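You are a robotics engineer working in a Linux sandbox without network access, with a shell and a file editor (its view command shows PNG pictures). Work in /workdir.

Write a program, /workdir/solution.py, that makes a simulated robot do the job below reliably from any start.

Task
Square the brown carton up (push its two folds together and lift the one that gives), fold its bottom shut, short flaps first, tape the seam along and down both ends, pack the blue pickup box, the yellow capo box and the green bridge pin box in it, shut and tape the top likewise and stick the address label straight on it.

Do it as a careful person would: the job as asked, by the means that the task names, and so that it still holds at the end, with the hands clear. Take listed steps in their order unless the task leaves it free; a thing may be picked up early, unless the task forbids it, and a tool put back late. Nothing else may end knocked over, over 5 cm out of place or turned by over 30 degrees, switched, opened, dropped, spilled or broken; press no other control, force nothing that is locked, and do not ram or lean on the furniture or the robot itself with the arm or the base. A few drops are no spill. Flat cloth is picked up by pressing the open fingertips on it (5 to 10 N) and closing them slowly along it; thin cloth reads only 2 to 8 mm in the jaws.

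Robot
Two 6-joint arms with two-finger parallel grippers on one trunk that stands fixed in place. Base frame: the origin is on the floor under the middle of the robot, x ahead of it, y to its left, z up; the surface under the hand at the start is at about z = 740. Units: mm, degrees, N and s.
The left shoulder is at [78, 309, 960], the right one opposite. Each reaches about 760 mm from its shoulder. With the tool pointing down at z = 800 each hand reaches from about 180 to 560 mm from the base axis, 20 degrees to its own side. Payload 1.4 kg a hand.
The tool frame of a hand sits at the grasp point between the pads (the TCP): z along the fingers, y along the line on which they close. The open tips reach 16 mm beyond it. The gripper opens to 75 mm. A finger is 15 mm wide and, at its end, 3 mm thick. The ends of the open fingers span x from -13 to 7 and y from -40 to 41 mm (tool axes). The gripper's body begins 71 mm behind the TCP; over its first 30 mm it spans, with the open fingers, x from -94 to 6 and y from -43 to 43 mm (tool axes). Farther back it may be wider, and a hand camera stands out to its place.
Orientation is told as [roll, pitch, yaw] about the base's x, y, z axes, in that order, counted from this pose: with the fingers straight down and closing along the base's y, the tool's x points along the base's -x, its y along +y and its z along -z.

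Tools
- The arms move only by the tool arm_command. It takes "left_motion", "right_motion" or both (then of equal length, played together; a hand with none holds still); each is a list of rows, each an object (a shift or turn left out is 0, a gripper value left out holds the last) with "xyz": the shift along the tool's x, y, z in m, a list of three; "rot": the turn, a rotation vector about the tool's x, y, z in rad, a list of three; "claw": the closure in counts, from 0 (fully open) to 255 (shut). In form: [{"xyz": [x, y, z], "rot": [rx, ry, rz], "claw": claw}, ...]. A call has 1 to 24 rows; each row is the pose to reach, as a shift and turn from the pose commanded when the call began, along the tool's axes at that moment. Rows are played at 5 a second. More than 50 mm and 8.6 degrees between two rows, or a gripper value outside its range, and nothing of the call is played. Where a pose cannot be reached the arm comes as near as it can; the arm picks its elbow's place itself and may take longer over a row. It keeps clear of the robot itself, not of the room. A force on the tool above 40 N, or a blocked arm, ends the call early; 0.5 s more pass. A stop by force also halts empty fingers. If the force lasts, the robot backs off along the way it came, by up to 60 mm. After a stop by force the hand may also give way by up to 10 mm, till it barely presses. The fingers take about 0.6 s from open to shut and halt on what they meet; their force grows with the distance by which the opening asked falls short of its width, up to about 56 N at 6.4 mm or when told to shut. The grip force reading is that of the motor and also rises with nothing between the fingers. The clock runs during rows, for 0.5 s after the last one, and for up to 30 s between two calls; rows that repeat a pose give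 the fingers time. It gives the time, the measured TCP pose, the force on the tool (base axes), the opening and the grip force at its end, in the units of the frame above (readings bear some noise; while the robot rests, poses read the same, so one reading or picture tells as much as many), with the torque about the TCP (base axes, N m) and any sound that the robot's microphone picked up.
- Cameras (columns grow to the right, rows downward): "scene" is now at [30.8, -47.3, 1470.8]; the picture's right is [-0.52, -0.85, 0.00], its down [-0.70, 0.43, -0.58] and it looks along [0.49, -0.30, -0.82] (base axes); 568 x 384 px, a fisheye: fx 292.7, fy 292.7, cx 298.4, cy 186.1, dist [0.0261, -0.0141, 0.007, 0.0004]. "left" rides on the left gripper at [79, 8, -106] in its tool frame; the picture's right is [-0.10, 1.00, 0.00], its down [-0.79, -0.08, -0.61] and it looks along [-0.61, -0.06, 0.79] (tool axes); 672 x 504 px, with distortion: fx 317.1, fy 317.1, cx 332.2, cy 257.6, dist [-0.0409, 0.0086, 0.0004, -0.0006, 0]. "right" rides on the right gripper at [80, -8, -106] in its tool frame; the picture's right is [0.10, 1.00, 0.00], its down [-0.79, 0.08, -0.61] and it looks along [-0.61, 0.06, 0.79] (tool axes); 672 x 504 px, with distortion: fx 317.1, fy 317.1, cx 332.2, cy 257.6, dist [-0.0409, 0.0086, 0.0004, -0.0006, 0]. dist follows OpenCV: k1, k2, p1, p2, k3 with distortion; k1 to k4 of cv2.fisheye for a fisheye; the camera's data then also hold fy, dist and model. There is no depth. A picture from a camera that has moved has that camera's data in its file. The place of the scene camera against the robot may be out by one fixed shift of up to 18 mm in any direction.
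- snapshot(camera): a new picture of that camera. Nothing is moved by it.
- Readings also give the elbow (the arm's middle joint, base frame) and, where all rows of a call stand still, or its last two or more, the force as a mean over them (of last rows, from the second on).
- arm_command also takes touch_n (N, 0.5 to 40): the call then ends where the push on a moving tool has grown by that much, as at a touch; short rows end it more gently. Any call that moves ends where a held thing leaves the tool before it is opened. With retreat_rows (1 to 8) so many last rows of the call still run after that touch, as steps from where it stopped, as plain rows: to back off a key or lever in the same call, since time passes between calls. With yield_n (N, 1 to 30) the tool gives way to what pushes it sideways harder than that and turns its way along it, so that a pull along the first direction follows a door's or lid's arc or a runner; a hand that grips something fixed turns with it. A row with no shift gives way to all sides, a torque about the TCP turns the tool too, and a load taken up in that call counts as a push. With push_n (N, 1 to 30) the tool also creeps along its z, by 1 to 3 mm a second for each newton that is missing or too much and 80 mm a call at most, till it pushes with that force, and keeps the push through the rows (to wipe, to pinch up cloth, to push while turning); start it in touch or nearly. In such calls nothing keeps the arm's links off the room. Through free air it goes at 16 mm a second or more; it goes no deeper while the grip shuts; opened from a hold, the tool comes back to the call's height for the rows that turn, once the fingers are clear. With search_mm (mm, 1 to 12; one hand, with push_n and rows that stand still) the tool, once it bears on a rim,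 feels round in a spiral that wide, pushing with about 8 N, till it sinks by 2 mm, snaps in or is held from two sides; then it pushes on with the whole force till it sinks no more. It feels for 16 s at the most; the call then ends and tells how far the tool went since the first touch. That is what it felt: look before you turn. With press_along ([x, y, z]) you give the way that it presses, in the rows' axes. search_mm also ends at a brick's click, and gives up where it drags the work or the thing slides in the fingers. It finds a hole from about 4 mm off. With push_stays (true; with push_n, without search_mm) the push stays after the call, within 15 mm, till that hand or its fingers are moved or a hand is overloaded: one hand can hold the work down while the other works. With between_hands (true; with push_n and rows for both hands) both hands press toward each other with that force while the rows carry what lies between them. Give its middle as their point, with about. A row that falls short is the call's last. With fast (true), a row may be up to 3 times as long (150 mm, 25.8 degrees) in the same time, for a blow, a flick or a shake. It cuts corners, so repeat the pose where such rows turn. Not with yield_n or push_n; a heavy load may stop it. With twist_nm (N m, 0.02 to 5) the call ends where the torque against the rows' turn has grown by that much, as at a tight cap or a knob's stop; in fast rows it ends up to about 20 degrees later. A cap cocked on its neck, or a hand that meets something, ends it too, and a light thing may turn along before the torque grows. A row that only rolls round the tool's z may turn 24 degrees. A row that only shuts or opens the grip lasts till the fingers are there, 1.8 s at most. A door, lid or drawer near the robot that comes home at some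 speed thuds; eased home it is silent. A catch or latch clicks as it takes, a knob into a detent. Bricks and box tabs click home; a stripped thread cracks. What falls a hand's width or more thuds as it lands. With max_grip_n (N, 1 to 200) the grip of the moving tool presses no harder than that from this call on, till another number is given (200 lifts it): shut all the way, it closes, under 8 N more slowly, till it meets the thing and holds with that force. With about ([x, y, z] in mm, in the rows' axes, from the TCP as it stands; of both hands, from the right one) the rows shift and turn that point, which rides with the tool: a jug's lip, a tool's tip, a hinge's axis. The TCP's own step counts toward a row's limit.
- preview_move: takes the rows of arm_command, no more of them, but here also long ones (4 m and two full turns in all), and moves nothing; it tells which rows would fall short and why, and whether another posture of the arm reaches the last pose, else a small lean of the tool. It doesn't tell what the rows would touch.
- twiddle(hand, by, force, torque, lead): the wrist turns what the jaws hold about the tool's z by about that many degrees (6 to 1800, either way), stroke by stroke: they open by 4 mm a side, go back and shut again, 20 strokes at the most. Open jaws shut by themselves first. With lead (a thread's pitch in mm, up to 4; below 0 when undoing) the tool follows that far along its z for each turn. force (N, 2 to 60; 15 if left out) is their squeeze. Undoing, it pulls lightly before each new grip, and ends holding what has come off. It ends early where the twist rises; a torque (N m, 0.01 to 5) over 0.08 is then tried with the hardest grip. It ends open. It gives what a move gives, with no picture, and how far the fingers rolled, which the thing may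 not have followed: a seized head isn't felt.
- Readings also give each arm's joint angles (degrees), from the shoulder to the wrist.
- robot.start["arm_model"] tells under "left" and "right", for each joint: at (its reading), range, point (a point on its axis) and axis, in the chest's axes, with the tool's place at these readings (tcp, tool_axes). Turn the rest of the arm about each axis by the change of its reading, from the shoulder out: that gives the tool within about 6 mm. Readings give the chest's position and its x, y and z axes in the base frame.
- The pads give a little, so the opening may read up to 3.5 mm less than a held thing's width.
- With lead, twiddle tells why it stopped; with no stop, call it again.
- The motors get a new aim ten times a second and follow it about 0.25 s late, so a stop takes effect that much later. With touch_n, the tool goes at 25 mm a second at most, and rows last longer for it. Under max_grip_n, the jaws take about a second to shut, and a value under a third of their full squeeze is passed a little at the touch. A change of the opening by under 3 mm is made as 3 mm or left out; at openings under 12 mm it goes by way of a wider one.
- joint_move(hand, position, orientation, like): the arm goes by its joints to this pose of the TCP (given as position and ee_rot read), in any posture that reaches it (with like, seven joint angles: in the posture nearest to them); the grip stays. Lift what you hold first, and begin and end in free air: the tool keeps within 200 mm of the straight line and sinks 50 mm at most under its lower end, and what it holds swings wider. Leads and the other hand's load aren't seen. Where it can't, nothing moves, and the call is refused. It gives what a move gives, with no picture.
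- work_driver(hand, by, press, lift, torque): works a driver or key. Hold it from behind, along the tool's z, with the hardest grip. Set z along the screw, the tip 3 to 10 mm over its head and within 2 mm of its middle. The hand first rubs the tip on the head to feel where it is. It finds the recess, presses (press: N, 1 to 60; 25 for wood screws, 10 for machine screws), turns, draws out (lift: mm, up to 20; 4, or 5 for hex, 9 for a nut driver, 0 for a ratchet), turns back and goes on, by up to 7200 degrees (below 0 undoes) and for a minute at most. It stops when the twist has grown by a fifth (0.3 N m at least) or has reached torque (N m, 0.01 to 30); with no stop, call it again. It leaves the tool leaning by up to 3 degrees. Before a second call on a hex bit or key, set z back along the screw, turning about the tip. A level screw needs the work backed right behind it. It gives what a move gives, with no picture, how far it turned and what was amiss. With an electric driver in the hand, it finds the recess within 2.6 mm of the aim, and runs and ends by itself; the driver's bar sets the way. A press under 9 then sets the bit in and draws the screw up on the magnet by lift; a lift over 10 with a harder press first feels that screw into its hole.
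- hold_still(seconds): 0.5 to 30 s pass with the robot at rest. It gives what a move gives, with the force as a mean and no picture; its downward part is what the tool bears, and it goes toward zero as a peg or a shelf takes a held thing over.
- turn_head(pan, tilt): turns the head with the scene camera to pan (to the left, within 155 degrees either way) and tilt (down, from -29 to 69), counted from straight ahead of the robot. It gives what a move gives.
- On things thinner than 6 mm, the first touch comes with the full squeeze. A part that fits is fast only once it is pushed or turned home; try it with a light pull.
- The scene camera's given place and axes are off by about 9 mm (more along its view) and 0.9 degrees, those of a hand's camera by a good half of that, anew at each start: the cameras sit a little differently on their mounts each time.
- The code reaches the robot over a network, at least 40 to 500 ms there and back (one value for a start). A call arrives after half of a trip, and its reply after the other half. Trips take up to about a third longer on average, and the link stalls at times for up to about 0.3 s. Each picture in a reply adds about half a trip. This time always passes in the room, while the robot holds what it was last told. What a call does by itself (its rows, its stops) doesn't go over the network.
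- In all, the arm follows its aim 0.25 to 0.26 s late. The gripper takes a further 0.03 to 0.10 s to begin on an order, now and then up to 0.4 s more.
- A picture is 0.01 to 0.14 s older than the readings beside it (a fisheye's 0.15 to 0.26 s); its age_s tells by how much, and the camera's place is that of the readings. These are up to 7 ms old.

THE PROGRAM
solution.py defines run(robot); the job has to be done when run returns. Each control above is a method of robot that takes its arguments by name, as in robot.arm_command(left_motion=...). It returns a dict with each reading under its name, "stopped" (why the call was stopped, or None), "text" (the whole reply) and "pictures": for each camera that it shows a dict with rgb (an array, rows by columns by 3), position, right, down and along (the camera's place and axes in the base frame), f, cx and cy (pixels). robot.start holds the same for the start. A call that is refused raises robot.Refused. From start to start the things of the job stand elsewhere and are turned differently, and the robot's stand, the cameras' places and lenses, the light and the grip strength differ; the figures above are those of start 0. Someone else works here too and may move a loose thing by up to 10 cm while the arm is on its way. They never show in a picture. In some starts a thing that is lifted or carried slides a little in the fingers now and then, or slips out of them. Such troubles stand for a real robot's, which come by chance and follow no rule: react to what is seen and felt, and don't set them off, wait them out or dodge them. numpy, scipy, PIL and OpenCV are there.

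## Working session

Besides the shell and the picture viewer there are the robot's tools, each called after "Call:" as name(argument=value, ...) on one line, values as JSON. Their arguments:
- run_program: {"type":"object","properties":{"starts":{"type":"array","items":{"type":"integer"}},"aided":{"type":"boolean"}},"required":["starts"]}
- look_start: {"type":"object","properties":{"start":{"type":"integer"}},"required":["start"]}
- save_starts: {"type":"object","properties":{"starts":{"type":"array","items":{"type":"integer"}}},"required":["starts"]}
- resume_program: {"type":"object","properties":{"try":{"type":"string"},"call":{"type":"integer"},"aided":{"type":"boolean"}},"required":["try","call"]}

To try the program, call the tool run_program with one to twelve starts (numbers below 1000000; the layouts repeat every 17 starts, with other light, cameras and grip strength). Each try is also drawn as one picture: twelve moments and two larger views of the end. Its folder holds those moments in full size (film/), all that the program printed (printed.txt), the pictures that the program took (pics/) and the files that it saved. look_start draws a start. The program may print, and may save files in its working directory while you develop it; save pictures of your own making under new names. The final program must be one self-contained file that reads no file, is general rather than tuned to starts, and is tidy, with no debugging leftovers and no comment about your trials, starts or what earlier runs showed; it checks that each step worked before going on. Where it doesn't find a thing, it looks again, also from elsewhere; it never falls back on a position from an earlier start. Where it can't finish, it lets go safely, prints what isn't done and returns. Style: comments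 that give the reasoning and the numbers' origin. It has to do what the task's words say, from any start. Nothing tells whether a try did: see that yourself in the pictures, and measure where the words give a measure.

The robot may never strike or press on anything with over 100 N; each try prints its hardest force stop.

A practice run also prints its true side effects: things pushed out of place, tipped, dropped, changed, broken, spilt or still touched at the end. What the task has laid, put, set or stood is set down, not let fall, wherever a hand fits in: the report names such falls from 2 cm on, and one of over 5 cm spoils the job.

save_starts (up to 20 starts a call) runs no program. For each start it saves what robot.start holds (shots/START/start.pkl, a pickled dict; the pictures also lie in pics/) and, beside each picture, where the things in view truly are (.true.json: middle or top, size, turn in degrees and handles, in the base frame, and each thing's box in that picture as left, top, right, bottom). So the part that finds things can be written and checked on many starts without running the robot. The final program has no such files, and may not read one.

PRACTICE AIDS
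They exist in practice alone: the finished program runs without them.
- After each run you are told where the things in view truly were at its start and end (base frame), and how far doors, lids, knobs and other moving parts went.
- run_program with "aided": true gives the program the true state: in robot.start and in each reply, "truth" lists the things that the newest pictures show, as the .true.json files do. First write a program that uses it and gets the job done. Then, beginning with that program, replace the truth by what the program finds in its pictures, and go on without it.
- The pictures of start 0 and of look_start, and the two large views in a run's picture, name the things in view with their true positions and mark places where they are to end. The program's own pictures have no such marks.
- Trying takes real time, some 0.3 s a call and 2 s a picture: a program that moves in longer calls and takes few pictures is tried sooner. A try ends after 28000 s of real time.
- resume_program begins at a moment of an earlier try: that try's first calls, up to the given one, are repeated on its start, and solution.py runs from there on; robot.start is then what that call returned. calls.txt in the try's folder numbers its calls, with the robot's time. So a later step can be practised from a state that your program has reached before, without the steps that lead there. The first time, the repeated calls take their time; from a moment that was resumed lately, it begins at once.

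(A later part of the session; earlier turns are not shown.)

```bash
cd /workdir; sed -n 335,369p src/a_core.py; sed -n 1,22p src/b_view.py; cat src/c_plan.py src/c_sight.py
```

```text
            self.start_afresh()
            for arm in () if stopped else self.arms:
                # The command is now some way short of a row. The motors' torque tells about where.
                wrench = np.r_[self.reply[arm.name + "_contact_force"], self.reply[arm.name + "_wrist_torque"]]
                arm.told = arm.chain(arm.q - np.degrees(arm.jacobian(arm.q).T @ wrench / JOINT_SPRING))[2]
            raise Trouble(stopped or "an arm fell short")
        return aims

    def move(self, goals, speed=150.0, spin=35.0, widths=None, **options):
        """Moves arms in straight lines, each to a pose or through a list of them."""
        paths = {arm: arm.line(goal if isinstance(goal, list) else [goal], speed, spin)
                 for arm, goal in goals.items()}
        self.play(paths, widths, **options)

    def settle(self, *arms, within=1.2):
        """Takes out what the joints still lack of their goals; for tools that touch nothing."""
        for attempt in range(5):
            off = [arm for arm in arms if max(np.array(arm.pose.apart(arm.goal)) * [1, 2]) > within]
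            if not off:
                break
            for arm in off if attempt else ():      # the first time, they may only be late
                error = arm.joints_for(arm.goal) - arm.q
                worth = abs(error) > 0.08
                # A joint that overshot has to cross its whole friction band first.
                arm.trim += worth * error * np.where(error * arm.heading > 0, 1.0, 0.4)
                arm.heading = np.where(worth, np.sign(error), arm.heading)
            self.play({arm: [arm.goal] * 2 for arm in off})

    def grip(self, widths, **options):
        self.play({arm: [arm.goal] * 4 for arm in widths}, widths, **options)

    def look(self, camera):
        picture = self.robot.snapshot(camera=camera)
        DEV.looked(self, camera, picture)  #dev
        return View(picture["pictures"][camera], self, camera)


# ----------------------------------------------------------------- cameras

def finger_points(width, side):
    """Corners of one finger in the tool frame: a wedge from its thin end to its root."""
    return np.array([[x, side * (width / 2 + y), z]
                     for z, xs, ys in ((TIP, (-8, 7), (0, 3)), (-62, (-80, 7), (0, 33)))
                     for x in xs for y in ys])


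PALM = np.array(list(itertools.product((-94, 10), (-48, 48), (-95, -62))), float)
BALL = np.array([unit(v) for v in itertools.product((-1, 0, 1), repeat=3) if any(v)])

# Hue, its tolerance, and the saturations at which a colour sets in, is full, and fades again. They are
# measured in the plane of log(red / green) and log(blue / green); sheen bleaches, and shade deepens them.
PAINTS = {"card": (-55, 17, (0.12, 0.24, 1.1, 1.5)), "tape": (-57, 17, (0.5, 0.62, 3, 4)),
          "red": (-8, 22, (0.25, 0.45, 3, 4)), "yellow": (-80, 14, (0.4, 0.6, 3, 4)),
          "green": (-146, 28, (0.12, 0.25, 3, 4)), "blue": (124, 14, (0.1, 0.22, 3, 4)),
          "blue mat": (146, 11, (0.1, 0.22, 3, 4))}
SHADES = {"white": ((-0.9, 0.25), (0, 1)), "dark": ((-0.8, -0.3), (1, 0))}     # by the log of the brightness



# ------------------------------------------------------ keeping clear of things

class Block:
    """A box-shaped piece of the room."""

    def __init__(self, centre, R, size):
        self.p, self.R, self.half = np.array(centre, float), R, np.array(size, float) / 2

    def at(self, x=0.0, y=0.0, z=0.0):
        return self.p + self.R @ [x, y, z]

    def skin(self):
        """Its corners, and the middles of its edges and faces."""
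        return self.p + (np.sign(BALL) * self.half) @ self.R.T


ROOM = [Block([600, 0, TABLE - 200], np.eye(3), [2000, 3000, 400]),     # the table's plane
        Block([20, 0, 790], np.eye(3), [254, 760, 204]),                # the deck that bears the arms
        Block([0, 0, 1000], np.eye(3), [90, 150, 1000])]                # the head's mast
DECK = ROOM[1]
LENS = 20       # the radius of a hand's camera


def hand_shape(width):
    """Balls (x, y, z, radius) in the tool frame that stand for the fingers, palm, motor and camera."""
    balls = []
    for side in (1, -1):
        end, root = finger_points(width, side).reshape(2, 4, 3)
        for t in (0, 0.15, 0.33, 0.55, 0.78, 1):
            corners = end + t * (root - end)
            balls += [[*p, 0] for p in corners]
            if t > 0.3:
                balls += [[*(corners[0] + corners[2]) / 2, 0], [*(corners[1] + corners[3]) / 2, 0]]
    balls += [[x, y, -82, 14] for x in (-82, -44, -6) for y in (-33, 0, 33)]
    balls += [[-44, 0, z, 34] for z in (-115, -140)] + [[5, 0, -140, 10], [30, 0, -132, 10], [55, 0, -124, 10], [84, 0, -116, LENS]]
    return np.array(balls, float)


class Shape:
    """An arm with its hand at one opening and what it carries (balls in the tool frame)."""

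    def __init__(self, arm, width, load=None):
        self.arm, self.balls = arm, hand_shape(width)
        # The fingertips may touch; farther back, more room is wanted, up to 12 mm.
        self.want = np.clip(0.2 * (TIP - self.balls[:, 2]) - 3, -3, 12)
        if load is not None:
            self.balls, self.want = np.vstack([self.balls, load]), np.r_[self.want, np.zeros(len(load))]

    def spheres(self, pose, as_told=False):
        """Middles, radii and wanted room of the balls of the hand, its load, the wrist and the forearm.

        as_told gives them as the robot itself reckons them: at the commanded pose, and uncalibrated.
        """
        q = self.arm.joints_for(pose)
        if as_told:
            joints, along, pose = self.arm.chain(q + self.arm.wind_up(pose, q))
        else:
            joints, along, _ = self.arm.chain(q + self.arm.offset)
            joints = joints + self.arm.shift
        elbow, wrist, swivel = joints[2:5]
        back = -self.arm.side * along[4]        # the side on which the swivel's motor stands out
        reach = unit(wrist - elbow)
        tube = turn(np.degrees(np.arctan2(FOREARM[2], FOREARM[0])) * along[3]) @ reach
        limb = [[*swivel, 36], [*swivel + 45 * back, 36], [*swivel + 72 * back, 38], [*wrist, 40],
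                [*(wrist + swivel) / 2 + 25 * back, 36], [*elbow, 44]]
        limb += [[*wrist - mm * tube, 35] for mm in (45, 90, 135, 180, 225)]
        limb = np.array(limb)
        return (np.vstack([pose.p + self.balls[:, :3] @ pose.R.T, limb[:, :3]]), np.r_[self.balls[:, 3], limb[:, 3]],
                np.r_[self.want, [5] * len(limb)])


class Obstacles:
    """Blocks to keep clear of, and the other arm: its shape, followed by one or more poses."""

    def __init__(self, blocks, other=None):
        self.p, self.R, self.half = stacked(ROOM + list(blocks))
        self.other = other and {told: [np.concatenate(part) for part in zip(*(other[0].spheres(pose, told) for pose in other[1:]))]
                                for told in (False, True)}

    def gaps(self, points, which=slice(None)):
        """How far each point is from each block (the table comes first); below 0 within."""
        out = abs((points - self.p[which, None]) @ self.R[which]) - self.half[which, None]
        return np.linalg.norm(np.maximum(out, 0), axis=2) + np.minimum(out.max(2), 0)

    def spare(self, shape, pose):
        """Millimetres of room beyond what is wanted, where it is least."""
        points, radii, want = shape.spheres(pose)
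        gap = self.gaps(points).min(0)
        # The robot itself keeps its commanded poses off its deck, the camera by a wider margin...
        told = shape.spheres(pose, True)[0]
        gap = np.minimum(gap, self.gaps(told, slice(1, 2))[0] + want - np.where(radii == LENS, 28, 12))
        if self.other:
            middles, sizes, _ = self.other[False]
            gap = np.minimum(gap, (cdist(points, middles) - sizes).min(1) - 6)
            # ...and the commanded wrists and forearms (the big balls) about 4 cm from the other arm.
            middles, sizes, _ = self.other[True]
            between = cdist(told, middles) - sizes - 40 + want[:, None]
            gap = np.minimum(gap, np.where(np.maximum(radii[:, None], sizes) > 34, between, np.inf).min(1))
        return (gap - radii - want).min()


def room_between(some, others):
    """The least distance between two sets of blocks, as far as their skin points tell."""
    return min(Obstacles(a).gaps(np.vstack([block.skin() for block in b]), slice(len(ROOM), None)).min()
               for a, b in ((some, others), (others, some)))


def ease(shape, stations, at_least=-np.inf):
    """How well an arm does at (pose, obstacles) stations: below 0 it can't, and 1 is ample."""
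    worst = 1.0
    for pose, obstacles in stations:
        room = shape.arm.room(pose)
        worst = min(worst, room / 12, room / 2)
        if worst > at_least:
            # Since the fingertips touch, 3 mm to spare is the most that a working pose can have.
            worst = min(worst, obstacles.spare(shape, pose) / 6 + 0.6)
        if worst <= at_least:
            break
    return worst


def best_of(options, what, least=-0.5):
    """Of (cost, shape, stations, answer) options, the answer whose ease less its cost is greatest."""
    score, best, its_ease = -np.inf, None, -np.inf
    for cost, shape, stations, answer in sorted(options, key=lambda option: option[0]):
        if 1 - cost <= score:
            break
        found = ease(shape, stations, score + cost)
        if found - cost > score:
            score, best, its_ease = found - cost, answer, found
            DEV.best = shape, stations, answer  #dev
    DEV.chose(what, its_ease, score)  #dev
    if its_ease < least:
        raise Unreachable(f"no way to {what}")
    return best


def route(shape, obstacles, first, last):
    """Rows for a free way between two poses: the shortest clear one over up to two stops."""
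    arm, chance = shape.arm, np.random.default_rng(0)
    a, b = arm.joints_for(first), arm.joints_for(last)
    ends = [min(obstacles.spare(shape, pose), 14) - 1 for pose in (first, last)]

    def stop(end, t, wide):
        """A posture near one end, or on the way, and higher up."""
        pose = arm.pose_at(a + t * (b - a)) if end is None else end
        lift = chance.uniform(0, 1.5) * Z - chance.uniform(0, 1) * pose.R[:, 2] + chance.normal(0, 0.3, 3)
        q = arm.joints_for(pose.shifted(wide * lift))
        if (q > JOINT_HIGH + 25).all():
            q = arm.joints_for(pose) + chance.normal(0, 12, 6) - [0, 15, 0, 15, 0, 0]
        return np.clip(q + chance.normal(0, wide / 25, 6), JOINT_LOW + 8, JOINT_HIGH - 8)

    ways = [[a, b]]
    for wide in np.repeat([50, 90, 140, 200], 25):
        ways += [[a, stop(None, chance.uniform(0.2, 0.8), wide), b], [a, stop(first, 0, wide), stop(last, 1, wide), b]]
    ways.sort(key=lambda way: np.linalg.norm(np.diff(way, axis=0) * [2, 2, 2, 1, 1, 0.5], axis=1).sum())
    best = (-np.inf, None)
    for way in ways:
        poses = [first] + [Pose(at.p, at.R, last.force, last.moment) for at in map(arm.pose_at, way[1:-1])] + [last]
        rows, worst = [row for p, q in zip(poses, poses[1:]) for row in arm.swing(p, q)], 0.0
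        for row in rows[len(rows) // 2:] + rows[:len(rows) // 2]:
            # Near its ends a way can't have more room than they have.
            want = min(14, *(end + (0.15 - min(end, 0) / 60) * np.linalg.norm(row.p - pose.p)
                             for end, pose in zip(ends, (first, last))))
            worst = min(worst, obstacles.spare(shape, row) - want)
            if worst <= best[0]:
                break
        if worst > best[0]:
            best = (worst, rows)
        if worst == 0:
            break
    DEV.note('route', arm.name, round(best[0], 1), len(best[1]), np.round(ends), [round(obstacles.spare(shape, r)) for r in best[1]] if min(ends) < -6 else '')  #dev
    if best[0] < -22:
        raise Trouble(f"no free way for the {arm.name} arm")
    return best[1]


# ------------------------------------------------------- fitting models to pictures

class Disc(Block):
    """A round face; what it hides is taken to be a square within it."""
    ROUND = 1.5     # its radius over half of that square's side

    def __init__(self, centre, R, radius):
        super().__init__(centre, R, [2 * radius / self.ROUND] * 2 + [0.2])


def contour(block, eye, step):
    """Points of a block's outline as seen from the eye (in its half sizes), and the line's direction there."""
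    if isinstance(block, Disc):
        angles = np.linspace(0, 360, int(10 * block.half[0] / step) + 4)[1:]
        return (block.ROUND * np.column_stack([cosd(angles), sind(angles), 0 * angles]),
                np.column_stack([-sind(angles), cosd(angles), 0 * angles]))
    eye, points, ways = (eye - block.p) @ block.R, [np.zeros((0, 3))], [np.zeros((0, 3))]
    for i, j, k in ((0, 1, 2), (1, 2, 0), (2, 0, 1)):
        n = int(2 * block.half[i] / step)
        for a, b in itertools.product((-1, 1), repeat=2) if n else ():
            if (a * eye[j] > block.half[j]) != (b * eye[k] > block.half[k]):     # just one of its faces shows
                line = np.zeros((n, 3))
                line[:, i], line[:, j], line[:, k] = (2 * np.arange(n) + 1) / n - 1, a, b
                points.append(line)
                ways.append(np.eye(3)[[i] * n])
    return np.vstack(points), np.vstack(ways)


class Outline:
    """The points on the edges of some blocks that a view shows; rim marks those against the background."""

    def __init__(self, view, blocks, others, step, only=None):
        chosen = range(len(blocks)) if only is None else [only]
        found = [contour(blocks[k], view.p, step) for k in chosen]
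        self.view, self.block = view, np.repeat(chosen, [len(local) for local, _ in found])
        self.local, way = (np.vstack(part) for part in zip(*found))
        points = self.points(blocks)
        keep = view.sees(points, [*blocks, *others])
        self.block, self.local, way, points = self.block[keep], self.local[keep], way[keep], points[keep]
        p, R, _ = (part[self.block] for part in stacked(blocks))
        out = np.cross(np.einsum("nij,nj->ni", R, way), points - view.p)
        out *= (np.sign((out * (points - p)).sum(1)) / np.linalg.norm(out, axis=1))[:, None]
        self.rim = np.isinf(reach_into(view.p, points + 2.5 * out, blocks))
        self.pixels = view.pixels(points)
        along = view.pixels(points + np.einsum("nij,nj->ni", R, way)) - self.pixels
        normal = along[:, ::-1] * [1, -1] / np.linalg.norm(along, axis=1, keepdims=True)
        self.normal = normal * np.sign((normal * (view.pixels(points + out) - self.pixels)).sum(1, keepdims=True))

    def points(self, blocks):
        p, R, half = (part[self.block] for part in stacked(blocks))
        return p + np.einsum("nij,nj->ni", R, half * self.local)

    def shifts(self, blocks):
        """By how many pixels the edges move outward if the blocks are placed so."""
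        return ((self.view.pixels(self.points(blocks)) - self.pixels) * self.normal).sum(1)

    def edges(self, paints, reach, most=5):
        """The likeliest edges across each point: how far out they are (pixels), and their merit (0 to 1)."""
        across = np.arange(-reach - 4, reach + 5)
        line = self.pixels[:, None] + across[:, None] * self.normal[:, None]
        colour = sum(sample(self.view.rgb.astype(np.float32), line + k * self.normal[:, None, ::-1] * [1, -1])
                     for k in (-1.5, 0, 1.5)) / 3
        slope = np.linalg.norm(colour[:, 2:] - colour[:, :-2], axis=2) / 2
        slope, before, after = slope[:, 3:-3], slope[:, 2:-4], slope[:, 4:-2]
        level = colour.mean(2)
        contrast = (slope / (10 + (level[:, 2:-6] + level[:, 6:-2]) / 2)) ** 2
        paint = np.choose(self.block[:, None] % len(paints), [sample(self.view.paint(name), line) for name in paints])
        inside, outside = np.maximum(paint[:, :-8], paint[:, 2:-6]), np.minimum(paint[:, 6:-2], paint[:, 8:])
        fits = np.where(self.rim[:, None], 0.2 * inside + 0.8 * np.maximum(inside - outside, 0), 0.5 * inside) + 0.05
        # Grain and the flutes' stripes make slopes of 2 % a pixel; a true edge has 5 % or more.
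        merit = (slope >= before) * (slope > after) * fits * contrast / (contrast + 0.05 ** 2)
        merit *= sample(self.view.clear, line[:, 4:-4]) == 255
        where = across[4:-4] + (after - before) / (2 * np.maximum(2 * slope - before - after, 1e-6))
        best = np.argsort(-merit, axis=1)[:, :most]
        return np.take_along_axis(np.clip(where, -reach, reach), best, 1), np.take_along_axis(merit, best, 1)


STRAY = 0.04    # the merit of "no edge here": weaker edges count for little


def fit(model, x, spread, views, paints, others=(), step=9.0):
    """The parameters at which a model's blocks agree best with the edges in the views.

    spread is how far they may be from x. Also returns the share of its rim that is then seen, from 0 to 1.
    """
    x, spread, n = np.array(x, float), np.array(spread, float), len(x)
    first, chance = x, np.random.default_rng(0)
    for share, starts in ((1, 24), (0.25, 6), (0.05, 1)):
        blocks = model(x)
        outlines = [o for o in (Outline(view, blocks, others, step) for view in views) if len(o.block) > 3]
        if not outlines:
            return x, 0.0
        trials = [model(x + 0.01 * change) for change in np.diag(spread)]
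        rates, found = [], []
        for k, outline in enumerate(outlines):
            # Each picture may be out by a shift of its own: a hand's camera by 0.15 degrees and 0.7 mm.
            far = np.linalg.norm(outline.points(blocks) - outline.view.p, axis=1, keepdims=True)
            rate = np.zeros((len(outline.block), n + 2 * len(outlines)))
            rate[:, :n] = np.column_stack([outline.shifts(trial) for trial in trials]) / 0.01
            rate[:, n + 2 * k:n + 2 * k + 2] = outline.normal * (np.hypot(0.8, 220 / far) if outline.view.arm else 0.5)
            rates.append(rate)
            wide = np.percentile(np.linalg.norm(rate[:, :n], axis=1), 80)
            found.append(outline.edges(paints, int(min(4 + 2 * share * wide, 60))))
        rate, (where, merit) = np.vstack(rates), (np.vstack(part) for part in zip(*found))
        prior = np.r_[(first - x) / spread, np.zeros(2 * len(outlines))]
        moves = np.zeros((starts, len(prior)))
        moves[1:, :n] = chance.normal(0, 0.9 * share, (starts - 1, n))
        loose = share * np.linalg.norm(rate[:, :n], axis=1)
        for part in (0.5, 0.35, 0.25, 0.17, 0.12, 0.08, 0.05, 0.03, 0.01, 0, 0):   # expectation maximisation, ever stricter
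            blur = (part * loose) ** 2 + 0.8 ** 2
            miss = where - (moves @ rate.T)[..., None]
            belief = merit * np.exp(-miss ** 2 / (2 * blur[:, None]))
            total = STRAY + belief.sum(2)
            weight = 0.2 / (blur * total)       # neighbouring points err alike, so five count as one
            normal = (rate.T * (weight * belief.sum(2))[:, None]) @ rate + np.eye(len(prior))
            moves = np.linalg.solve(normal, ((weight * (belief * where).sum(2)) @ rate + prior)[..., None])[..., 0]
        best = np.argmax(0.2 * np.log(total).sum(1) - ((moves - prior) ** 2).sum(1) / 2)
        x = x + spread * moves[best, :n]
    rim = np.concatenate([outline.rim for outline in outlines])
    DEV.fitted = outlines, moves[best, n:].reshape(-1, 2), total[best] > 0.2, np.sqrt(np.diag(np.linalg.inv(normal[best])))[:n] * spread  #dev
    return x, (total[best][rim] > 0.2).sum() / (rim.sum() + 4)


def from_above(views, paint, height, low, high, others=(), step=5.0):
    """A map of a colour on a level plane, as the mean of the views; and the places of its cells."""
    cells = np.stack(np.meshgrid(*map(np.arange, low, high, (step, step)), [height], indexing="ij"), -1)[:, :, 0]
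    seen = [view.sees(cells, others) for view in views]
    found = sum(sees * sample(view.paint(paint), view.pixels(cells)) for view, sees in zip(views, seen))
    return (found / np.maximum(sum(seen), 1)).astype(np.float32), cells


def candidates(views, paint, blocks, low, high, yaws, others=(), most=4, step=5.0):
    """Places (x, y, yaw) at which a colour fills the ground plan of some blocks, and ends round it."""
    reach = int(max(np.linalg.norm(block.p[:2]) + np.linalg.norm(block.half[:2]) for block in blocks) / step) + 6
    # Seen at a slant, a thing smears over any one plane; only its plan is covered both high up and low down.
    (upper, cells), (lower, _) = (from_above(views, paint, blocks[0].p[2] + up * blocks[0].half[2], np.subtract(low, step * reach),
                                             np.add(high, step * reach), others, step) for up in (0.8, -0.8))
    plan = np.minimum(upper, lower)
    grid, scores = np.stack(np.mgrid[-reach:reach + 1, -reach:reach + 1, :1], -1)[:, :, 0] * step, []
    for yaw in yaws:
        inside = np.any([(abs((grid @ rot_z(yaw) - block.p * [1, 1, 0]) @ block.R) <= block.half).all(2) for block in blocks], 0)
        ring = cv2.dilate(inside.astype(np.uint8), np.ones((9, 9), np.uint8)) - inside
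        scores.append(cv2.matchTemplate(plan, (inside / inside.sum() - ring / ring.sum()).astype(np.float32), cv2.TM_CCORR))
    scores, places = np.array(scores), []
    for _ in range(most):
        k, i, j = np.unravel_index(scores.argmax(), scores.shape)
        if scores[k, i, j] > 0.12:
            places.append([*cells[i + reach, j + reach, :2], yaws[k]])
        scores[max(k - 1, 0):k + 2, max(i - 4, 0):i + 5, max(j - 4, 0):j + 5] = -1
    return places


def best_fit(model, starts, spread, views, paints, others=(), step=9.0, ample=0.8):
    """The best of the fits from several starts, which are tried until one is ample."""
    best = (None, 0.0)
    for start in starts:
        found = fit(model, start, spread, views, paints, others, step)
        if 0.25 < found[1] <= ample:        # partly on the thing; from there, the rest may be in reach
            found = max(found, fit(model, found[0], spread, views, paints, others, step), key=lambda found: found[1])
        best = max(best, found, key=lambda found: found[1])
        if best[1] > ample:
            break
    return best
```

```bash
cd /workdir; cat src/d_carton.py src/d_gun.py src/d_things.py
```

```text
# ------------------------------------------------------------------ the carton

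CARD = 3.5
LONG, WIDE, TALL = 220.0, 150.0, 101.5      # inside; the folds hinge at the inner faces
FLAP = 74.7
FACE = (TALL + CARD) / 2    # from the middle to a shut end
LYING, UPRIGHT, ON_BACK, BOTTOM_UP = 0, 90, 180, 270     # its roll about its length; it comes lying on its front
LEG = 55.0                  # the tape runs so far down the ends; the leaflet shows about 50 mm


class Carton:
    """The carton in its own axes: x along its length to the right, y from its bottom to its top.

    Its origin is the middle of the front wall's inner face, and z points from there into it.
    square is the angle of the folds: 0 when flat, 90 when squared up.
    """
    SIDES = ("front", "right", "back", "left")

    def __init__(self, p, R, square, flaps=None):
        self.p, self.R, self.square = np.array(p, float), R, square
        self.flaps = dict(flaps or {(side, end): 0.0 for side in self.SIDES for end in (-1, 1)})

    def at(self, x=0.0, y=0.0, z=0.0):
        return self.p + self.R @ [x, y, z]

    @property
    def middle(self):
        return self.at(x=WIDE / 2 * cosd(self.square), z=WIDE / 2 * sind(self.square))

    def moved(self, middle, R):
        return Carton(middle - R @ self.R.T @ (self.middle - self.p), R, self.square, self.flaps)

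    def folded(self, square, fixed="front"):
        """The carton with its folds at another angle, and one long wall where it was."""
        shift = self.wall(fixed).p - Carton(self.p, self.R, square).wall(fixed).p
        return Carton(self.p + shift, self.R, square, self.flaps)

    def bent(self, flaps):
        return Carton(self.p, self.R, self.square, {**self.flaps, **flaps})

    @property
    def upper_end(self):
        return 1 if self.R[2, 1] > 0 else -1

    @property
    def way(self):
        """The direction of the seams, to the left."""
        return self.R[:, 0] * np.sign(self.R[1, 0])

    @property
    def near_side(self):
        return "front" if self.R[0, 2] > 0 else "back"

    @property
    def far_side(self):
        return "back" if self.R[0, 2] > 0 else "front"

    def wall(self, side):
        """A wall as a block: x along it, y to the top, z inward."""
        c, s = WIDE * cosd(self.square), WIDE * sind(self.square)
        x, z, angle, length = {"front": (0, 0, 0, LONG), "back": (c, s, 180, LONG),
                               "right": (c / 2 + LONG / 2, s / 2, self.square, WIDE),
                               "left": (c / 2 - LONG / 2, s / 2, self.square + 180, WIDE)}[side]
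        R = self.R @ rot_y(-angle)
        return Block(self.at(x=x, z=z) - CARD / 2 * R[:, 2], R, [length, TALL, CARD])

    def flap(self, side, end, angle=None):
        """A flap (end -1: at the bottom, 1: at the top) as a block in the axes of its wall."""
        wall = self.wall(side)
        R = wall.R @ rot_x(end * (self.flaps[side, end] if angle is None else angle))
        hinge = wall.at(y=end * (TALL / 2 - (0 if side in ("front", "back") else CARD)))    # short ones lie deeper
        return Block(hinge + end * FLAP / 2 * R[:, 1], R, [2 * wall.half[0] - 2 * CARD, FLAP, CARD])

    def blocks(self, without=()):
        return [self.wall(side) for side in self.SIDES] + [self.flap(*key) for key in self.flaps if key not in without]

    @property
    def lowest(self):
        return min(block.p[2] - abs(block.R[2]) @ block.half for block in self.blocks())

    @property
    def roll(self):
        """LYING, BOTTOM_UP, ON_BACK or UPRIGHT."""
        return 90 * round(atan2d(self.R[2, 1], self.R[2, 2]) / 90) % 360

    def set_down(self, middle, R, above=0.0):
        """The carton standing on the table with these axes, its middle over the given point."""
        middle = np.array([middle[0], middle[1], 0.0])
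        return self.moved(middle + (TABLE + above - self.moved(middle, R).lowest) * Z, R)

    def placed(self, x, y, yaw, roll=None):
        return self.set_down((x, y), rot_z(yaw) @ rot_x(self.roll if roll is None else roll))

    def way_to(self, goal, steps):
        """The carton as it turns and shifts evenly to the goal, always on the table."""
        poses = (Pose(self.middle, self.R).toward(Pose(goal.middle, goal.R), t) for t in np.linspace(0, 1, steps + 1))
        return [self.set_down(pose.p, pose.R) for pose in poses]


# ---------------------------------------------------------------- the tape gun
# Its axes: the origin in the middle of the roller, x from the handle toward the head, y toward the
# blade, z along the roller to the open side, which is up where it lies.

ROLLER = 12.0
ROLL, ROLL_RADIUS = np.array([-102.5, 60.3, 0]), 52.5
HANDLE = np.array([-182.0, 32, -5])
SLANT = 10.0
GUN_WEIGHT, GUN_MIDDLE = 4.2, np.array([-120.0, 45, 0])
GUN_BALLS = np.array([[*ROLL[:2] + 28 * np.array([cosd(a), sind(a)]), 0, 28] for a in range(0, 360, 45)] +
                     [[-x, 32, 0, 15] for x in (160, 190, 250, 285)] + [[-45, 22, z, 14] for z in (-16, 14)] +
                     [[0, 0, z, 9] for z in (-18, 16)])


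def gun_in_tool(slant):
    """The gun's pose in the frame of the tool that holds it, the camera toward its head."""
    R = (rot_z(180) @ rpy(0, slant, 0)).T
    return Pose(-R @ HANDLE, R)


def wielding(held, roller, R):
    """The tool's pose for a pose of the gun."""
    tool = R @ held.R.T
    return Pose(roller - tool @ held.p, tool)


def gun_axes(way, lean):
    """The gun upright on its way, the blade behind, the handle leaning ahead."""
    x, y = -sind(lean) * way - cosd(lean) * Z, -cosd(lean) * way + sind(lean) * Z
    return np.column_stack([x, y, np.cross(x, y)])


def on_seam(carton, s):
    """The roller's middle, and the way that it presses, s mm along the tape from the middle of the seam."""
    way = carton.way
    flat, arc = LONG / 2 + CARD, np.pi / 2 * ROLLER
    bend = np.sign(s) * np.clip(90 * (abs(s) - flat) / arc, 0, 90)
    out = cosd(bend) * Z + sind(bend) * way
    return carton.middle + np.clip(s, -flat, flat) * way + (FACE - max(0, abs(s) - flat - arc)) * Z + ROLLER * out, -out


def gun_blocks(gun):
    """Blocks round the handle, the roll and the head of the lying gun."""
    return [Block(gun.p + gun.R @ [x, y, 1], gun.R @ rot_z(angle), size) for x, y, angle, size in (
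        (-231, 32, 0, [126, 30, 40]), (-111, 65, 0, [88, 88, 58]), (-41, 15, -25, [115, 40, 58]))]


# ------------------------------------------------------------ finding the things
# Each finder returns what it found, or None. near is where the thing was last; without it, or if the
# thing is no longer there, the whole of the area is searched.

BOXES = {"blue pickup box": (100, 52, 36), "yellow capo box": (95, 48, 28), "green bridge pin box": (70, 42, 26)}
LABEL, LABEL_HEIGHT = (76, 114, 0.2), 75.0
AREA = ((170, -750), (760, 350))    # what the arms reach of the table
SURE = 0.6      # a fit is believed if this share of its rim is seen; true ones have 0.8 or more, false ones 0.4


def yaw_of(R):
    return atan2d(R[1, 0], R[0, 0])


def find_box(views, name, others, near=None, floor=TABLE):
    """A box standing on any of its faces, with x along its length and z up."""
    paint, size = name.split()[0], BOXES[name]

    def place(sides, starts, rise=2.0):
        def model(x):
            return [Block([x[0], x[1], floor + sides[2] / 2 + x[3]], rot_z(x[2]), sides)]
        x, share = best_fit(model, ([*start, 0] for start in starts), [7, 7, 14, rise], views, [paint], others, 7)
        DEV.note('box', name, sides, x, round(share, 2))  #dev
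        return share, model(x)[0] if share else None

    best = place(2 * near.half, [[*near.p[:2], yaw_of(near.R)]]) if near else (0, None)
    for i, j, k in ((0, 1, 2), (0, 2, 1), (1, 2, 0)):
        if best[0] < 0.75:
            sides = (size[i], size[j], size[k])
            plan = [Block([0, 0, floor + sides[2] / 2], np.eye(3), sides)]
            starts = candidates(views, paint, plan, *AREA, np.arange(0, 180, 12), others, 3)
            best = max(best, place(sides, starts), key=lambda found: found[0])
    return best[1] if best[0] > SURE else None


def loose_flaps(carton, taped):
    """The flaps that are neither taped down nor under the carton."""
    return [key for key in carton.flaps if key[1] not in taped and carton.flap(*key).p[2] > TABLE + 45]


def fit_carton(views, like, taped, others, wide):
    """The carton near the one given, up to about wide mm and half as many degrees off; and its share."""
    flaps = loose_flaps(like, taped)

    def carton(x):
        bent = Carton(like.p, like.R, x[4], {**like.flaps, **dict(zip(flaps, x[5:]))})
        return bent.set_down(x[:2], rot_z(x[2]) @ rot_x(like.roll), x[3])

    shear = 0.2 if like.square < 8 else 1.0 if taped else 0.6 * wide
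    x, share = fit(lambda x: carton(x).blocks(), [*like.middle[:2], yaw_of(like.R), 0, like.square, *map(like.flaps.get, flaps)],
                   [wide, wide, wide / 2.5, 1.5, shear] + [4] * len(flaps), views, ["card"], others, 12)
    return carton(x), share


def flap_angle(views, carton, key, others):
    """The angle of a flap at which the carton's edges show best; where little shows, it stays as expected."""
    def merit(angle):
        blocks, total = carton.bent({key: angle}).blocks(), -min(abs(angle - carton.flaps[key]) / 4, 10)
        for outline in (Outline(view, blocks, others, 12) for view in views):
            if len(outline.block):
                seen = outline.edges(["card"], 2, 1)[1][:, 0]
                # An edge within the carton may fail to show, where both its sides are lit alike. Its rim can't.
                total += np.where(outline.rim, np.interp(seen, (0.05, 0.3), (-2.5, 1)), np.interp(seen, (0.08, 0.3), (-1, 1))).sum()
        return total
    return max(np.arange(-12.0, 101, 4), key=merit)


def find_carton(views, likes, taped, others, anywhere=False):
    """The carton, in one of the states that are expected, else shifted or rolled over."""
    def refined(like, wide):
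        carton, share = fit_carton(views, like, taped, others, wide)
        if share > 0.3:
            for key in loose_flaps(carton, taped):
                if key[1] == carton.upper_end and carton.roll in (UPRIGHT, BOTTOM_UP):
                    carton = carton.bent({key: flap_angle(views, carton, key, others)})
            carton, share = fit_carton(views, carton, taped, others, 5)
        DEV.note('carton', round(share, 2), carton.middle, carton.roll)  #dev
        return carton, share

    def elsewhere(like):
        skin = (np.vstack([block.skin() for block in like.blocks()]) - like.middle) @ rot_z(yaw_of(like.R))
        plan = [Block([0, 0, like.middle[2]], np.eye(3), 2 * np.percentile(abs(skin), 95, axis=0))]
        return [like.placed(*place) for place in candidates(views, "card", plan, (200, -450), (680, 150), np.arange(-135, -30, 9), others, 2)]

    def guesses():
        yield from () if anywhere else likes
        for like in likes:
            yield from elsewhere(like)
        last = likes[-1]
        if last.roll == LYING and not taped:
            yield from (guess for square in (2, 30, 55, 80) for guess in elsewhere(last.folded(square)))
        if last.square > 50:
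            yield from (guess for roll in (90, 180, 270) for guess in elsewhere(last.placed(0, 0, -90, last.roll + roll)))

    best = (None, 0.0)
    for guess in guesses():
        best = max(best, refined(guess, 10), key=lambda found: found[1])
        if best[1] > 0.8:
            break
    return best[0] if best[1] > SURE else None


def gun_marks(gun):
    """What the fits know of the gun: the top of its roll, hub, knob and roller, and the handle."""
    def at(x, y, z):
        return gun.p + gun.R @ [x, y, z]
    return [Disc(at(*ROLL[:2], 24), gun.R, 53), Disc(at(*ROLL[:2], 24.5), gun.R, 37), Disc(at(*ROLL[:2], 28.5), gun.R, 13.8),
            Disc(at(1, 0, 24.5), gun.R, ROLLER), Block(at(-228, 33, 0), gun.R, [130, 21, 29])]


GUN_PAINTS = ["card", "red", "red", "dark", "red"]


def find_gun(views, others, near=None):
    """The gun lying on its plate."""
    def lying(x):
        return Pose(np.array([x[0], x[1], TABLE + 28 + x[3]]) - rot_z(x[2]) @ ROLL, rot_z(x[2]))

    def starts():
        if near:
            yield [*(near.p + near.R @ ROLL)[:2], yaw_of(near.R), 0]
        red = [Block([0, 0, TABLE + 45], np.eye(3), [62, 62, 1]), Block([-126, -27, 0], np.eye(3), [130, 24, 1])]
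        for start in candidates(views, "red", red, *AREA, np.arange(-180, 180, 8), others, 3):
            yield [*start, 0]

    x, share = best_fit(lambda x: gun_marks(lying(x)), starts(), [7, 7, 4, 2], views, GUN_PAINTS, others, 7, 0.7)
    DEV.note('gun', x, round(share, 2))  #dev
    return lying(x) if share > SURE else None


def find_label(views, others, near=None):
    """The label on its feeder, with y pointing away from its free end."""
    def model(x):
        return [Block([x[0], x[1], TABLE + LABEL_HEIGHT + x[3]], rot_z(x[2]), LABEL)]

    def starts():
        if near:
            yield [*near.p[:2], yaw_of(near.R), 0]
        for start in candidates(views, "white", model([0, 0, 0, 0]), (420, -150), AREA[1], np.arange(-150, -29, 8), others, 3):
            yield [*start, 0]

    x, share = best_fit(model, starts(), [6, 6, 5, 2], views, ["white"], others, 7)
    DEV.note('label', x, round(share, 2))  #dev
    return model(x)[0] if share > SURE + 0.1 else None


def feeder_under(label):
    return Block(label.at(y=27, z=-LABEL_HEIGHT / 2), label.R, [120, 118, LABEL_HEIGHT])


def find_leaflet(spots, views):
    """The leaflet behind the carton. Its plane, leaning back by 27 degrees, holds most of the raised spots."""
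    spots = spots[(spots[:, 2] > TABLE + 20) & (spots[:, 0] > 400) & (spots[:, 1] < 250) & (spots[:, 1] > -650)]
    best = (0, None, None)
    for yaw in np.arange(-120, -60, 1.0):
        depth = spots @ rot_z(yaw) @ rot_x(-27)[:, 1]
        on = abs(depth - depth[:, None]) < 4
        best = max(best, (on.sum(1).max(), yaw, spots[on[on.sum(1).argmax()]]), key=lambda found: found[0])
    _, yaw, on = best
    across, depth = np.median(on @ rot_z(yaw) @ rot_x(-27), 0)[:2]

    def model(x):
        R = rot_z(yaw) @ rot_x(-27)
        middle = R @ [across + x[0], depth + x[1], (TABLE + 133 - depth * R[2, 1]) / R[2, 2]]
        return [Block(middle, rot_z(x[2]) @ R, [420, 2, 297])]

    x, share = best_fit(model, ([shift, 0, 0] for shift in (40, 80, 0, 120)), [20, 3, 2], views, ["white"], step=25, ample=0.6)
    DEV.note('leaflet', x, round(share, 2))  #dev
    return model(x)[0]


def find_station(views, others):
    """x of the table's front edge and y of the station's left border, from the blue mat beyond that border."""
    blue, cells = from_above(views, "blue mat", TABLE, (130, -50), (620, 500), others)
    along = np.median(blue[cells[:, 0, 0] > 400], 0)
    j = 5 + np.argmax([np.minimum(along[j:j + 5], 0.6).mean() - along[:j].max() - along[j - 5:j].mean() for j in range(5, len(along) - 5)])
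    strip = blue[:, j + 1:j + 5].mean(1)
    i = np.argmax(np.convolve(strip, np.ones(6) / 6, "valid") > 0.4)
    return cells[i, 0, 0] - 12, cells[0, j, 1] - 10
```

```bash
cd /workdir; cat src/e_bench.py src/i_run.py
```

```text
# ------------------------------------------------------- the robot at its bench

STATION = 816.0     # from the station's left border to its right one


def stowed(arm):
    """A pose beside the trunk, from which the arm hides nothing of the table."""
    return Pose([90, -560 * arm.side, 950], rpy(0, 0, -120 if arm.side > 0 else 85))


def lookout(arm):
    """A pose from which a hand's camera sees the carton from its side, and the head's camera sees past the arm."""
    sight = ((200, -460, 1070), (430, -260, 930), -20) if arm.side > 0 else ((200, 220, 1120), (430, -160, 880), -60)
    return aimed(*sight, arm)


def leaning(toward, by, camera):
    """Tool axes with the fingers leaning from straight down, and the camera on the given side."""
    return axes(sind(by) * unit(toward) - cosd(by) * Z, np.asarray(camera, float))


def touching(spot, inward, R):
    """The pose at which the foremost edge of the shut fingertips meets a face at this spot."""
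    return tip_at(spot - (abs(inward @ R[:, :2]) @ [7.5, 3]) * inward, R)


class Bench:
    """What is known of the things on the table, the looks that keep it true, and moves that keep clear of them."""

    def __init__(self, robot):
        self.body = Body(robot)
        self.left, self.right = self.body.arms
        self.carton = self.expected = None      # as last seen, and as the step under way is to leave it
        self.taped = set()                      # its ends that are
        self.boxes, self.packed = {}, []        # the boxes that stand somewhere; the names of those in the carton
        self.gun = self.gun_home = self.held = None     # held: the gun's pose in the right hand, while it is there
        self.label = self.feeder = self.leaflet = None
        self.front = self.border = None         # x of the table's edge, y of the station's left border

    def other(self, arm):
        return self.left if arm is self.right else self.right

    def shape(self, arm, width=None):
        return Shape(arm, arm.width if width is None else width, arm.load)

    def things(self, without=()):
        """Blocks for all that stands in the station, other than the carton and what is in it."""
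        blocks = [box for name, box in self.boxes.items() if name not in (*without, *self.packed)]
        blocks += [block for name, block in (("feeder", self.feeder), ("leaflet", self.leaflet)) if block and name not in without]
        return blocks + (gun_blocks(self.gun) if self.gun and not self.held and "gun" not in without else [])

    def neighbours(self):
        """Blocks for the stations on both sides: low things from just beyond the borders, and leaflets like ours."""
        sides = ((self.border, 1), (self.border - STATION, -1))
        return ([Block([self.front + 300, y + 230 * out, TABLE + 25], np.eye(3), [600, 400, 50]) for y, out in sides] +
                [Block([self.leaflet.p[0], y + 280 * out, self.leaflet.p[2]], rot_z(-90) @ rot_x(-27), [500, 60, 297]) for y, out in sides])

    def around(self, carton=None, without=(), other=None):
        """The obstacles: the things, the carton (as it is, or as given) and maybe another arm."""
        return Obstacles(self.things(without) + self.neighbours() + (carton or self.carton).blocks(without), other)

    # ---------------------------------------------------------------- moving

    def travel(self, goals, widths=None, exact=True):
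        """Takes arms by free ways to their goals, one after the other."""
        for arm, goal in goals.items():
            other = self.other(arm)
            shape = self.shape(arm, max((widths or {}).get(arm, 0), arm.width))
            for refuge, idle in ((lookout, other in list(goals)[1:]), (stowed, max(other.goal.apart(lookout(other))) < 3)):
                if idle and Obstacles([], (self.shape(other), other.goal)).spare(shape, goal) < (-3 if refuge is lookout else 25):
                    self.travel({other: refuge(other)}, exact=False)
            if max(arm.goal.apart(goal)) > 3 or widths:
                arm.trim = np.zeros(6)
                rows = route(shape, self.around(other=(self.shape(other), other.goal)), arm.goal, goal)
                self.body.play({arm: rows + rows[-1:]}, widths)
        if exact:
            self.body.settle(*goals)

    def approach(self, poses, widths, recheck=None):
        """Brings hands just short of a thing, looks whether it is still there, and corrects them by what is seen.

        poses is a function that gives each hand's pose from what is known at the time.
        """
        self.travel(poses(), widths, exact=False)
        (recheck or self.recheck_carton)(self.glance(*poses()))
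        self.body.move(poses(), speed=60)
        self.body.settle(*poses())

    def seize(self, arm, what, least, most, **options):
        """Shuts the jaws, and makes sure by their opening that the thing is between them."""
        self.body.grip({arm: 0}, **options)
        if arm.width > most:
            self.body.grip({arm: 0})
        DEV.note('seize', what, arm.width, self.body.reply[arm.name + '_grip_force'])  #dev
        if not least <= arm.width <= most:
            raise Trouble(f"the {arm.name} hand has no proper hold of the {what}")

    # ---------------------------------------------------------------- looking

    def glance(self, *arms):
        return [self.body.look(name) for name in ("scene", *(arm.name for arm in arms))]

    def look_from(self, arm, eyes, target):
        """A list with a picture of the target from the first of the eyes that the hand's camera gets to, or an empty one."""
        other = self.other(arm)
        shape, around = self.shape(arm), self.around(other=(self.shape(other), other.goal))
        for eye, roll in itertools.product(eyes, (0, 30, -30, 60, -60)):
            pose = aimed(eye, target, roll, arm)
            if arm.room(pose) > 6 and around.spare(shape, pose) > 20:
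                self.travel({arm: pose}, exact=False)
                return [self.body.look(arm.name)]
        return []

    def survey(self):
        """Calibrates the arms and cameras, and finds everything."""
        body = self.body
        body.take(body.robot.turn_head(pan=-15, tilt=55))
        body.play({arm: arm.swing(arm.goal, stowed(arm)) for arm in body.arms})
        views = [body.look("scene")]
        for arm in body.arms:
            for sight in SURVEY[arm.name]:
                pose = aimed(*sight, arm)
                body.play({arm: arm.swing(arm.goal, pose) + [pose]})
                views.append(body.look(arm.name))
            body.play({arm: arm.swing(arm.goal, stowed(arm))})
        spots = calibrate(body, views)
        self.carton = Carton([400, -150, TABLE + CARD], rot_z(-90), 2)
        self.update(views, guess=True)
        # The pictures alone leave the height of it all open by some millimetres; the table settles it.
        heights = [box.p[2] - box.half[2] for box in self.boxes.values()] + [self.carton.lowest - 1]
        error = (np.median(heights) - TABLE) * Z
        body.head = (body.head[0] - error @ views[0].given.R, body.head[1])
        for arm in body.arms:
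            arm.shift = arm.shift - error
            arm.goal = arm.pose
        for view in views:
            view.p = view.p - error
        self.update(views)
        self.leaflet = find_leaflet(spots - error, views)
        self.front, self.border = find_station(views, self.things())
        DEV.surveyed(self, error)  #dev

    def update(self, views, guess=False):
        """Finds all things anew. Those that don't show are taken to be where they were. Tells if the carton showed."""
        carton = find_carton(views, [like for like in (self.carton, self.expected) if like], self.taped, self.things(), guess)
        self.carton, self.expected = carton or self.carton, None if carton else self.expected
        walls = self.carton.blocks()
        for name in BOXES:
            if name not in self.packed:
                box = find_box(views, name, walls + self.things([name]), self.boxes.get(name))
                self.boxes.update({name: box} if box else {})
        self.gun = find_gun(views, walls + self.things(["gun"]), self.gun) or self.gun
        self.gun_home = self.gun_home or self.gun
        if self.label or not self.feeder:
            self.label = find_label(views, walls + self.things(["feeder"]), self.label) or self.label
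            self.feeder = self.label and feeder_under(self.label)
        return bool(carton)

    def watch(self, thoroughly=False):
        """Steps back and looks at the station from three sides; if that won't do, from more."""
        self.travel({arm: lookout(arm) for arm in self.body.arms}, exact=False)
        self.body.pin_down()
        views = self.glance(*self.body.arms)
        if thoroughly or not self.update(views):
            for arm, eyes, target in ((self.left, ((330, 160, 1130), (280, 200, 1130)), (500, 20, 760)),
                                      (self.right, ((350, -480, 1120), (300, -450, 1130)), (480, -440, 760))):
                views += self.look_from(arm, eyes, target)
                self.travel({arm: lookout(arm)}, exact=False)
            if not self.update(views):
                raise Trouble("the carton is not to be seen")
        DEV.watched(self, 'watch')  #dev
        return views

    def recheck_carton(self, views, strict=True):
        """Corrects the carton's place by pictures from close by."""
        hand = self.right.pose
        carried = gun_blocks(Pose(hand.p + hand.R @ self.held.p, hand.R @ self.held.R)) if self.held else []
        carton, share = fit_carton(views, self.carton, self.taped, self.things() + carried, 6)
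        shift = np.linalg.norm(carton.middle - self.carton.middle)
        DEV.note('recheck', round(share, 2), carton.middle - self.carton.middle)  #dev
        if share > SURE - 0.1 and shift < 22:
            self.carton = carton
        elif strict:
            raise Trouble("the carton is not where it was")
        DEV.watched(self, 'close')  #dev

    def spot(self, carton, ys, yaws, hardship=lambda carton: 0, without=()):
        """A free place for the standing carton, near to where the arms work best.

        ys and yaws give that place at 350, 410 and 470 mm from the robot.
        """
        things, places = self.things(["leaflet", *without]), []
        for x, shift, twist in itertools.product(range(345, 500, 12), range(-45, 61, 15), (0, -8, 8)):
            y, yaw = (np.interp(x, (350, 410, 470), values) for values in (ys, yaws))
            places.append((abs(x - 415) / 150 + max(0, 362 - x) / 20 + abs(shift) / 70 + abs(twist) / 20, x, y + shift, yaw + twist))
        best = (np.inf, None)
        for cost, *place in sorted(places):
            if cost < best[0]:
                there = carton.placed(*place)
                cost += max(0, self.front - 5 - min(there.wall(side).skin()[:, 0].min() for side in there.SIDES)) / 12
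            if cost < best[0]:
                cost += max(0, 14 - room_between(there.blocks(), [self.leaflet])) / 5 + max(0, 40 - room_between(there.blocks(), things)) / 35
            if cost < best[0]:
                best = min(best, (cost + hardship(there), there), key=lambda found: found[0])
        DEV.note('dry spot', round(best[0], 2), brief(best[1], False))  #dev
        return best[1]


# --------------------------------------------------------------------- the job

class Job(Packer):
    """Chooses each step by what it sees, so that one that failed comes up again."""

    def __init__(self, robot):
        super().__init__(robot)
        self.tries, self.labelled = collections.Counter(), False

    def closing(self, end):
        """The steps that shut and tape an end: the name of each, whether it is due, and how to do it."""
        carton, which = self.carton, "top" if end > 0 else "bottom"
        angles = {side: carton.flaps[side, end] for side in carton.SIDES}

        def placing(work, goal):
            name = f"place the carton for {work}"
            return name, self.tries[name] < 2 and off_place(carton, goal) > 35, lambda: self.slide(goal)

        name = f"move the gun for the {which}"
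        if self.tries[name] < 3:
            goal = self.gun_spot()
            yield name, gun_apart(self.gun, goal) > (20, 35, 50)[self.tries[name]] or self.gun_room(self.gun) < 2, lambda: self.shift_gun(goal)
        if max(angles["front"], angles["back"]) < 30:
            for arm in (self.right, self.left):
                yield f"fold the {arm.name} {which} flap", angles[arm.name] < 66, lambda: self.fold_short(arm)
            for side in ("left", "right"):      # below 80 degrees, a short flap jams the long ones
                name = f"crease the {side} {which} flap"
                yield name, angles[side] < (180, 82, 76, 76, 76)[self.tries[name]], lambda: self.crease(side)
        for side in (carton.far_side, carton.near_side):
            name = f"fold the {side} {which} flap"
            if angles[side] < (41, 35, 30, 30, 30)[self.tries[name]]:
                yield placing(f"its long {which} flaps", self.spot_for_long_flaps(carton))
                yield name, True, lambda: self.fold_long(side)
        yield placing(f"taping its {which}", self.spot(carton, *FOR_TAPE))
        yield f"tape the {which}", True, self.tape

    def steps(self):
        """All steps that are left, in their order."""
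        carton = self.carton
        if not self.taped:
            if carton.roll == LYING:
                name = "square the carton up"
                yield name, carton.square < (74 if self.tries[name] < 2 else 55), self.square_up
                yield "stand the carton up", True, lambda: self.stand_up(self.tries["stand the carton up"] < 3)
            yield "turn the bottom up", carton.roll != BOTTOM_UP, lambda: self.tip_over(BOTTOM_UP)
            yield from self.closing(-1)
        if 1 not in self.taped:
            yield f"turn the carton from {carton.roll} degrees", carton.roll != UPRIGHT, lambda: self.tip_over(UPRIGHT)
            for name in BOXES:
                yield "pack the " + name, name not in self.packed, lambda: self.pack(name)
            yield from self.closing(1)
        yield "stick the label on", not self.labelled, self.stick_label
        if gun_apart(self.gun, self.gun_home) > 25:
            goal = self.spot(carton, *FOR_SHORT_FLAPS)
            name = "make room for the gun"
            yield name, self.tries[name] < 2 and room_between(carton.blocks(), gun_blocks(self.gun_home)) < 35, lambda: self.slide(goal)
            yield "put the gun back", True, lambda: self.shift_gun(self.gun_home)

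    def let_go(self):
        """After a step was broken off: slackens the arms, backs them off, and sets down what they carry."""
        body = self.body
        for arm in body.arms:
            if arm.load is not None and arm.width < 12:     # it has slipped out
                arm.load, arm.weight, self.held = None, 0.0, None if arm is self.right else self.held
        body.move({arm: arm.pose for arm in body.arms})
        for arm in body.arms:
            if arm.load is None:
                body.grip({arm: max(arm.width + 12, 20)}, max_grip_n=200)
            shape, around = self.shape(arm), self.around()
            ways = [arm.goal.shifted(50 * unit(up * Z - back * arm.goal.R[:, 2])) for up, back in ((0.3, 1), (1, 1), (1, 0))]
            ways = [way for way in ways if arm.room(way) > 0]
            if ways and around.spare(shape, arm.goal) < 15:
                body.move({arm: max(ways, key=lambda way: around.spare(shape, way))}, speed=50)
        for arm in body.arms:
            if arm.load is None:
                self.travel({arm: lookout(arm)}, exact=False)
        for arm in body.arms:
            if self.held and arm is self.right:
                self.put_gun_down()
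            elif arm.load is not None:
                self.travel({arm: self.carried[2].shifted(55 * Z)})
                self.put(arm, self.carried[2], 55 * Z)

    def work(self):
        """Does the job. Returns the step that it gave up on, if any."""
        shaken = False
        while True:
            try:
                if shaken:
                    self.let_go()
                self.watch(thoroughly=shaken)
                name, step = next(((name, step) for name, due, step in self.steps() if due), (None, None))
                if not name or self.tries[name] >= 4:
                    return name
                self.tries[name] += 1
                DEV.step(self, name)  #dev
                shaken = False
                step()
                if self.expected:
                    self.carton, self.expected = self.expected, self.carton
            except (Trouble, self.body.robot.Refused) as trouble:
                print(f"{trouble}; letting go and looking again")
                DEV.note(DEV.n, 'TROUBLE', trouble)  #dev
                shaken += 1
                if shaken > 4:
                    return "get its hands free"
```

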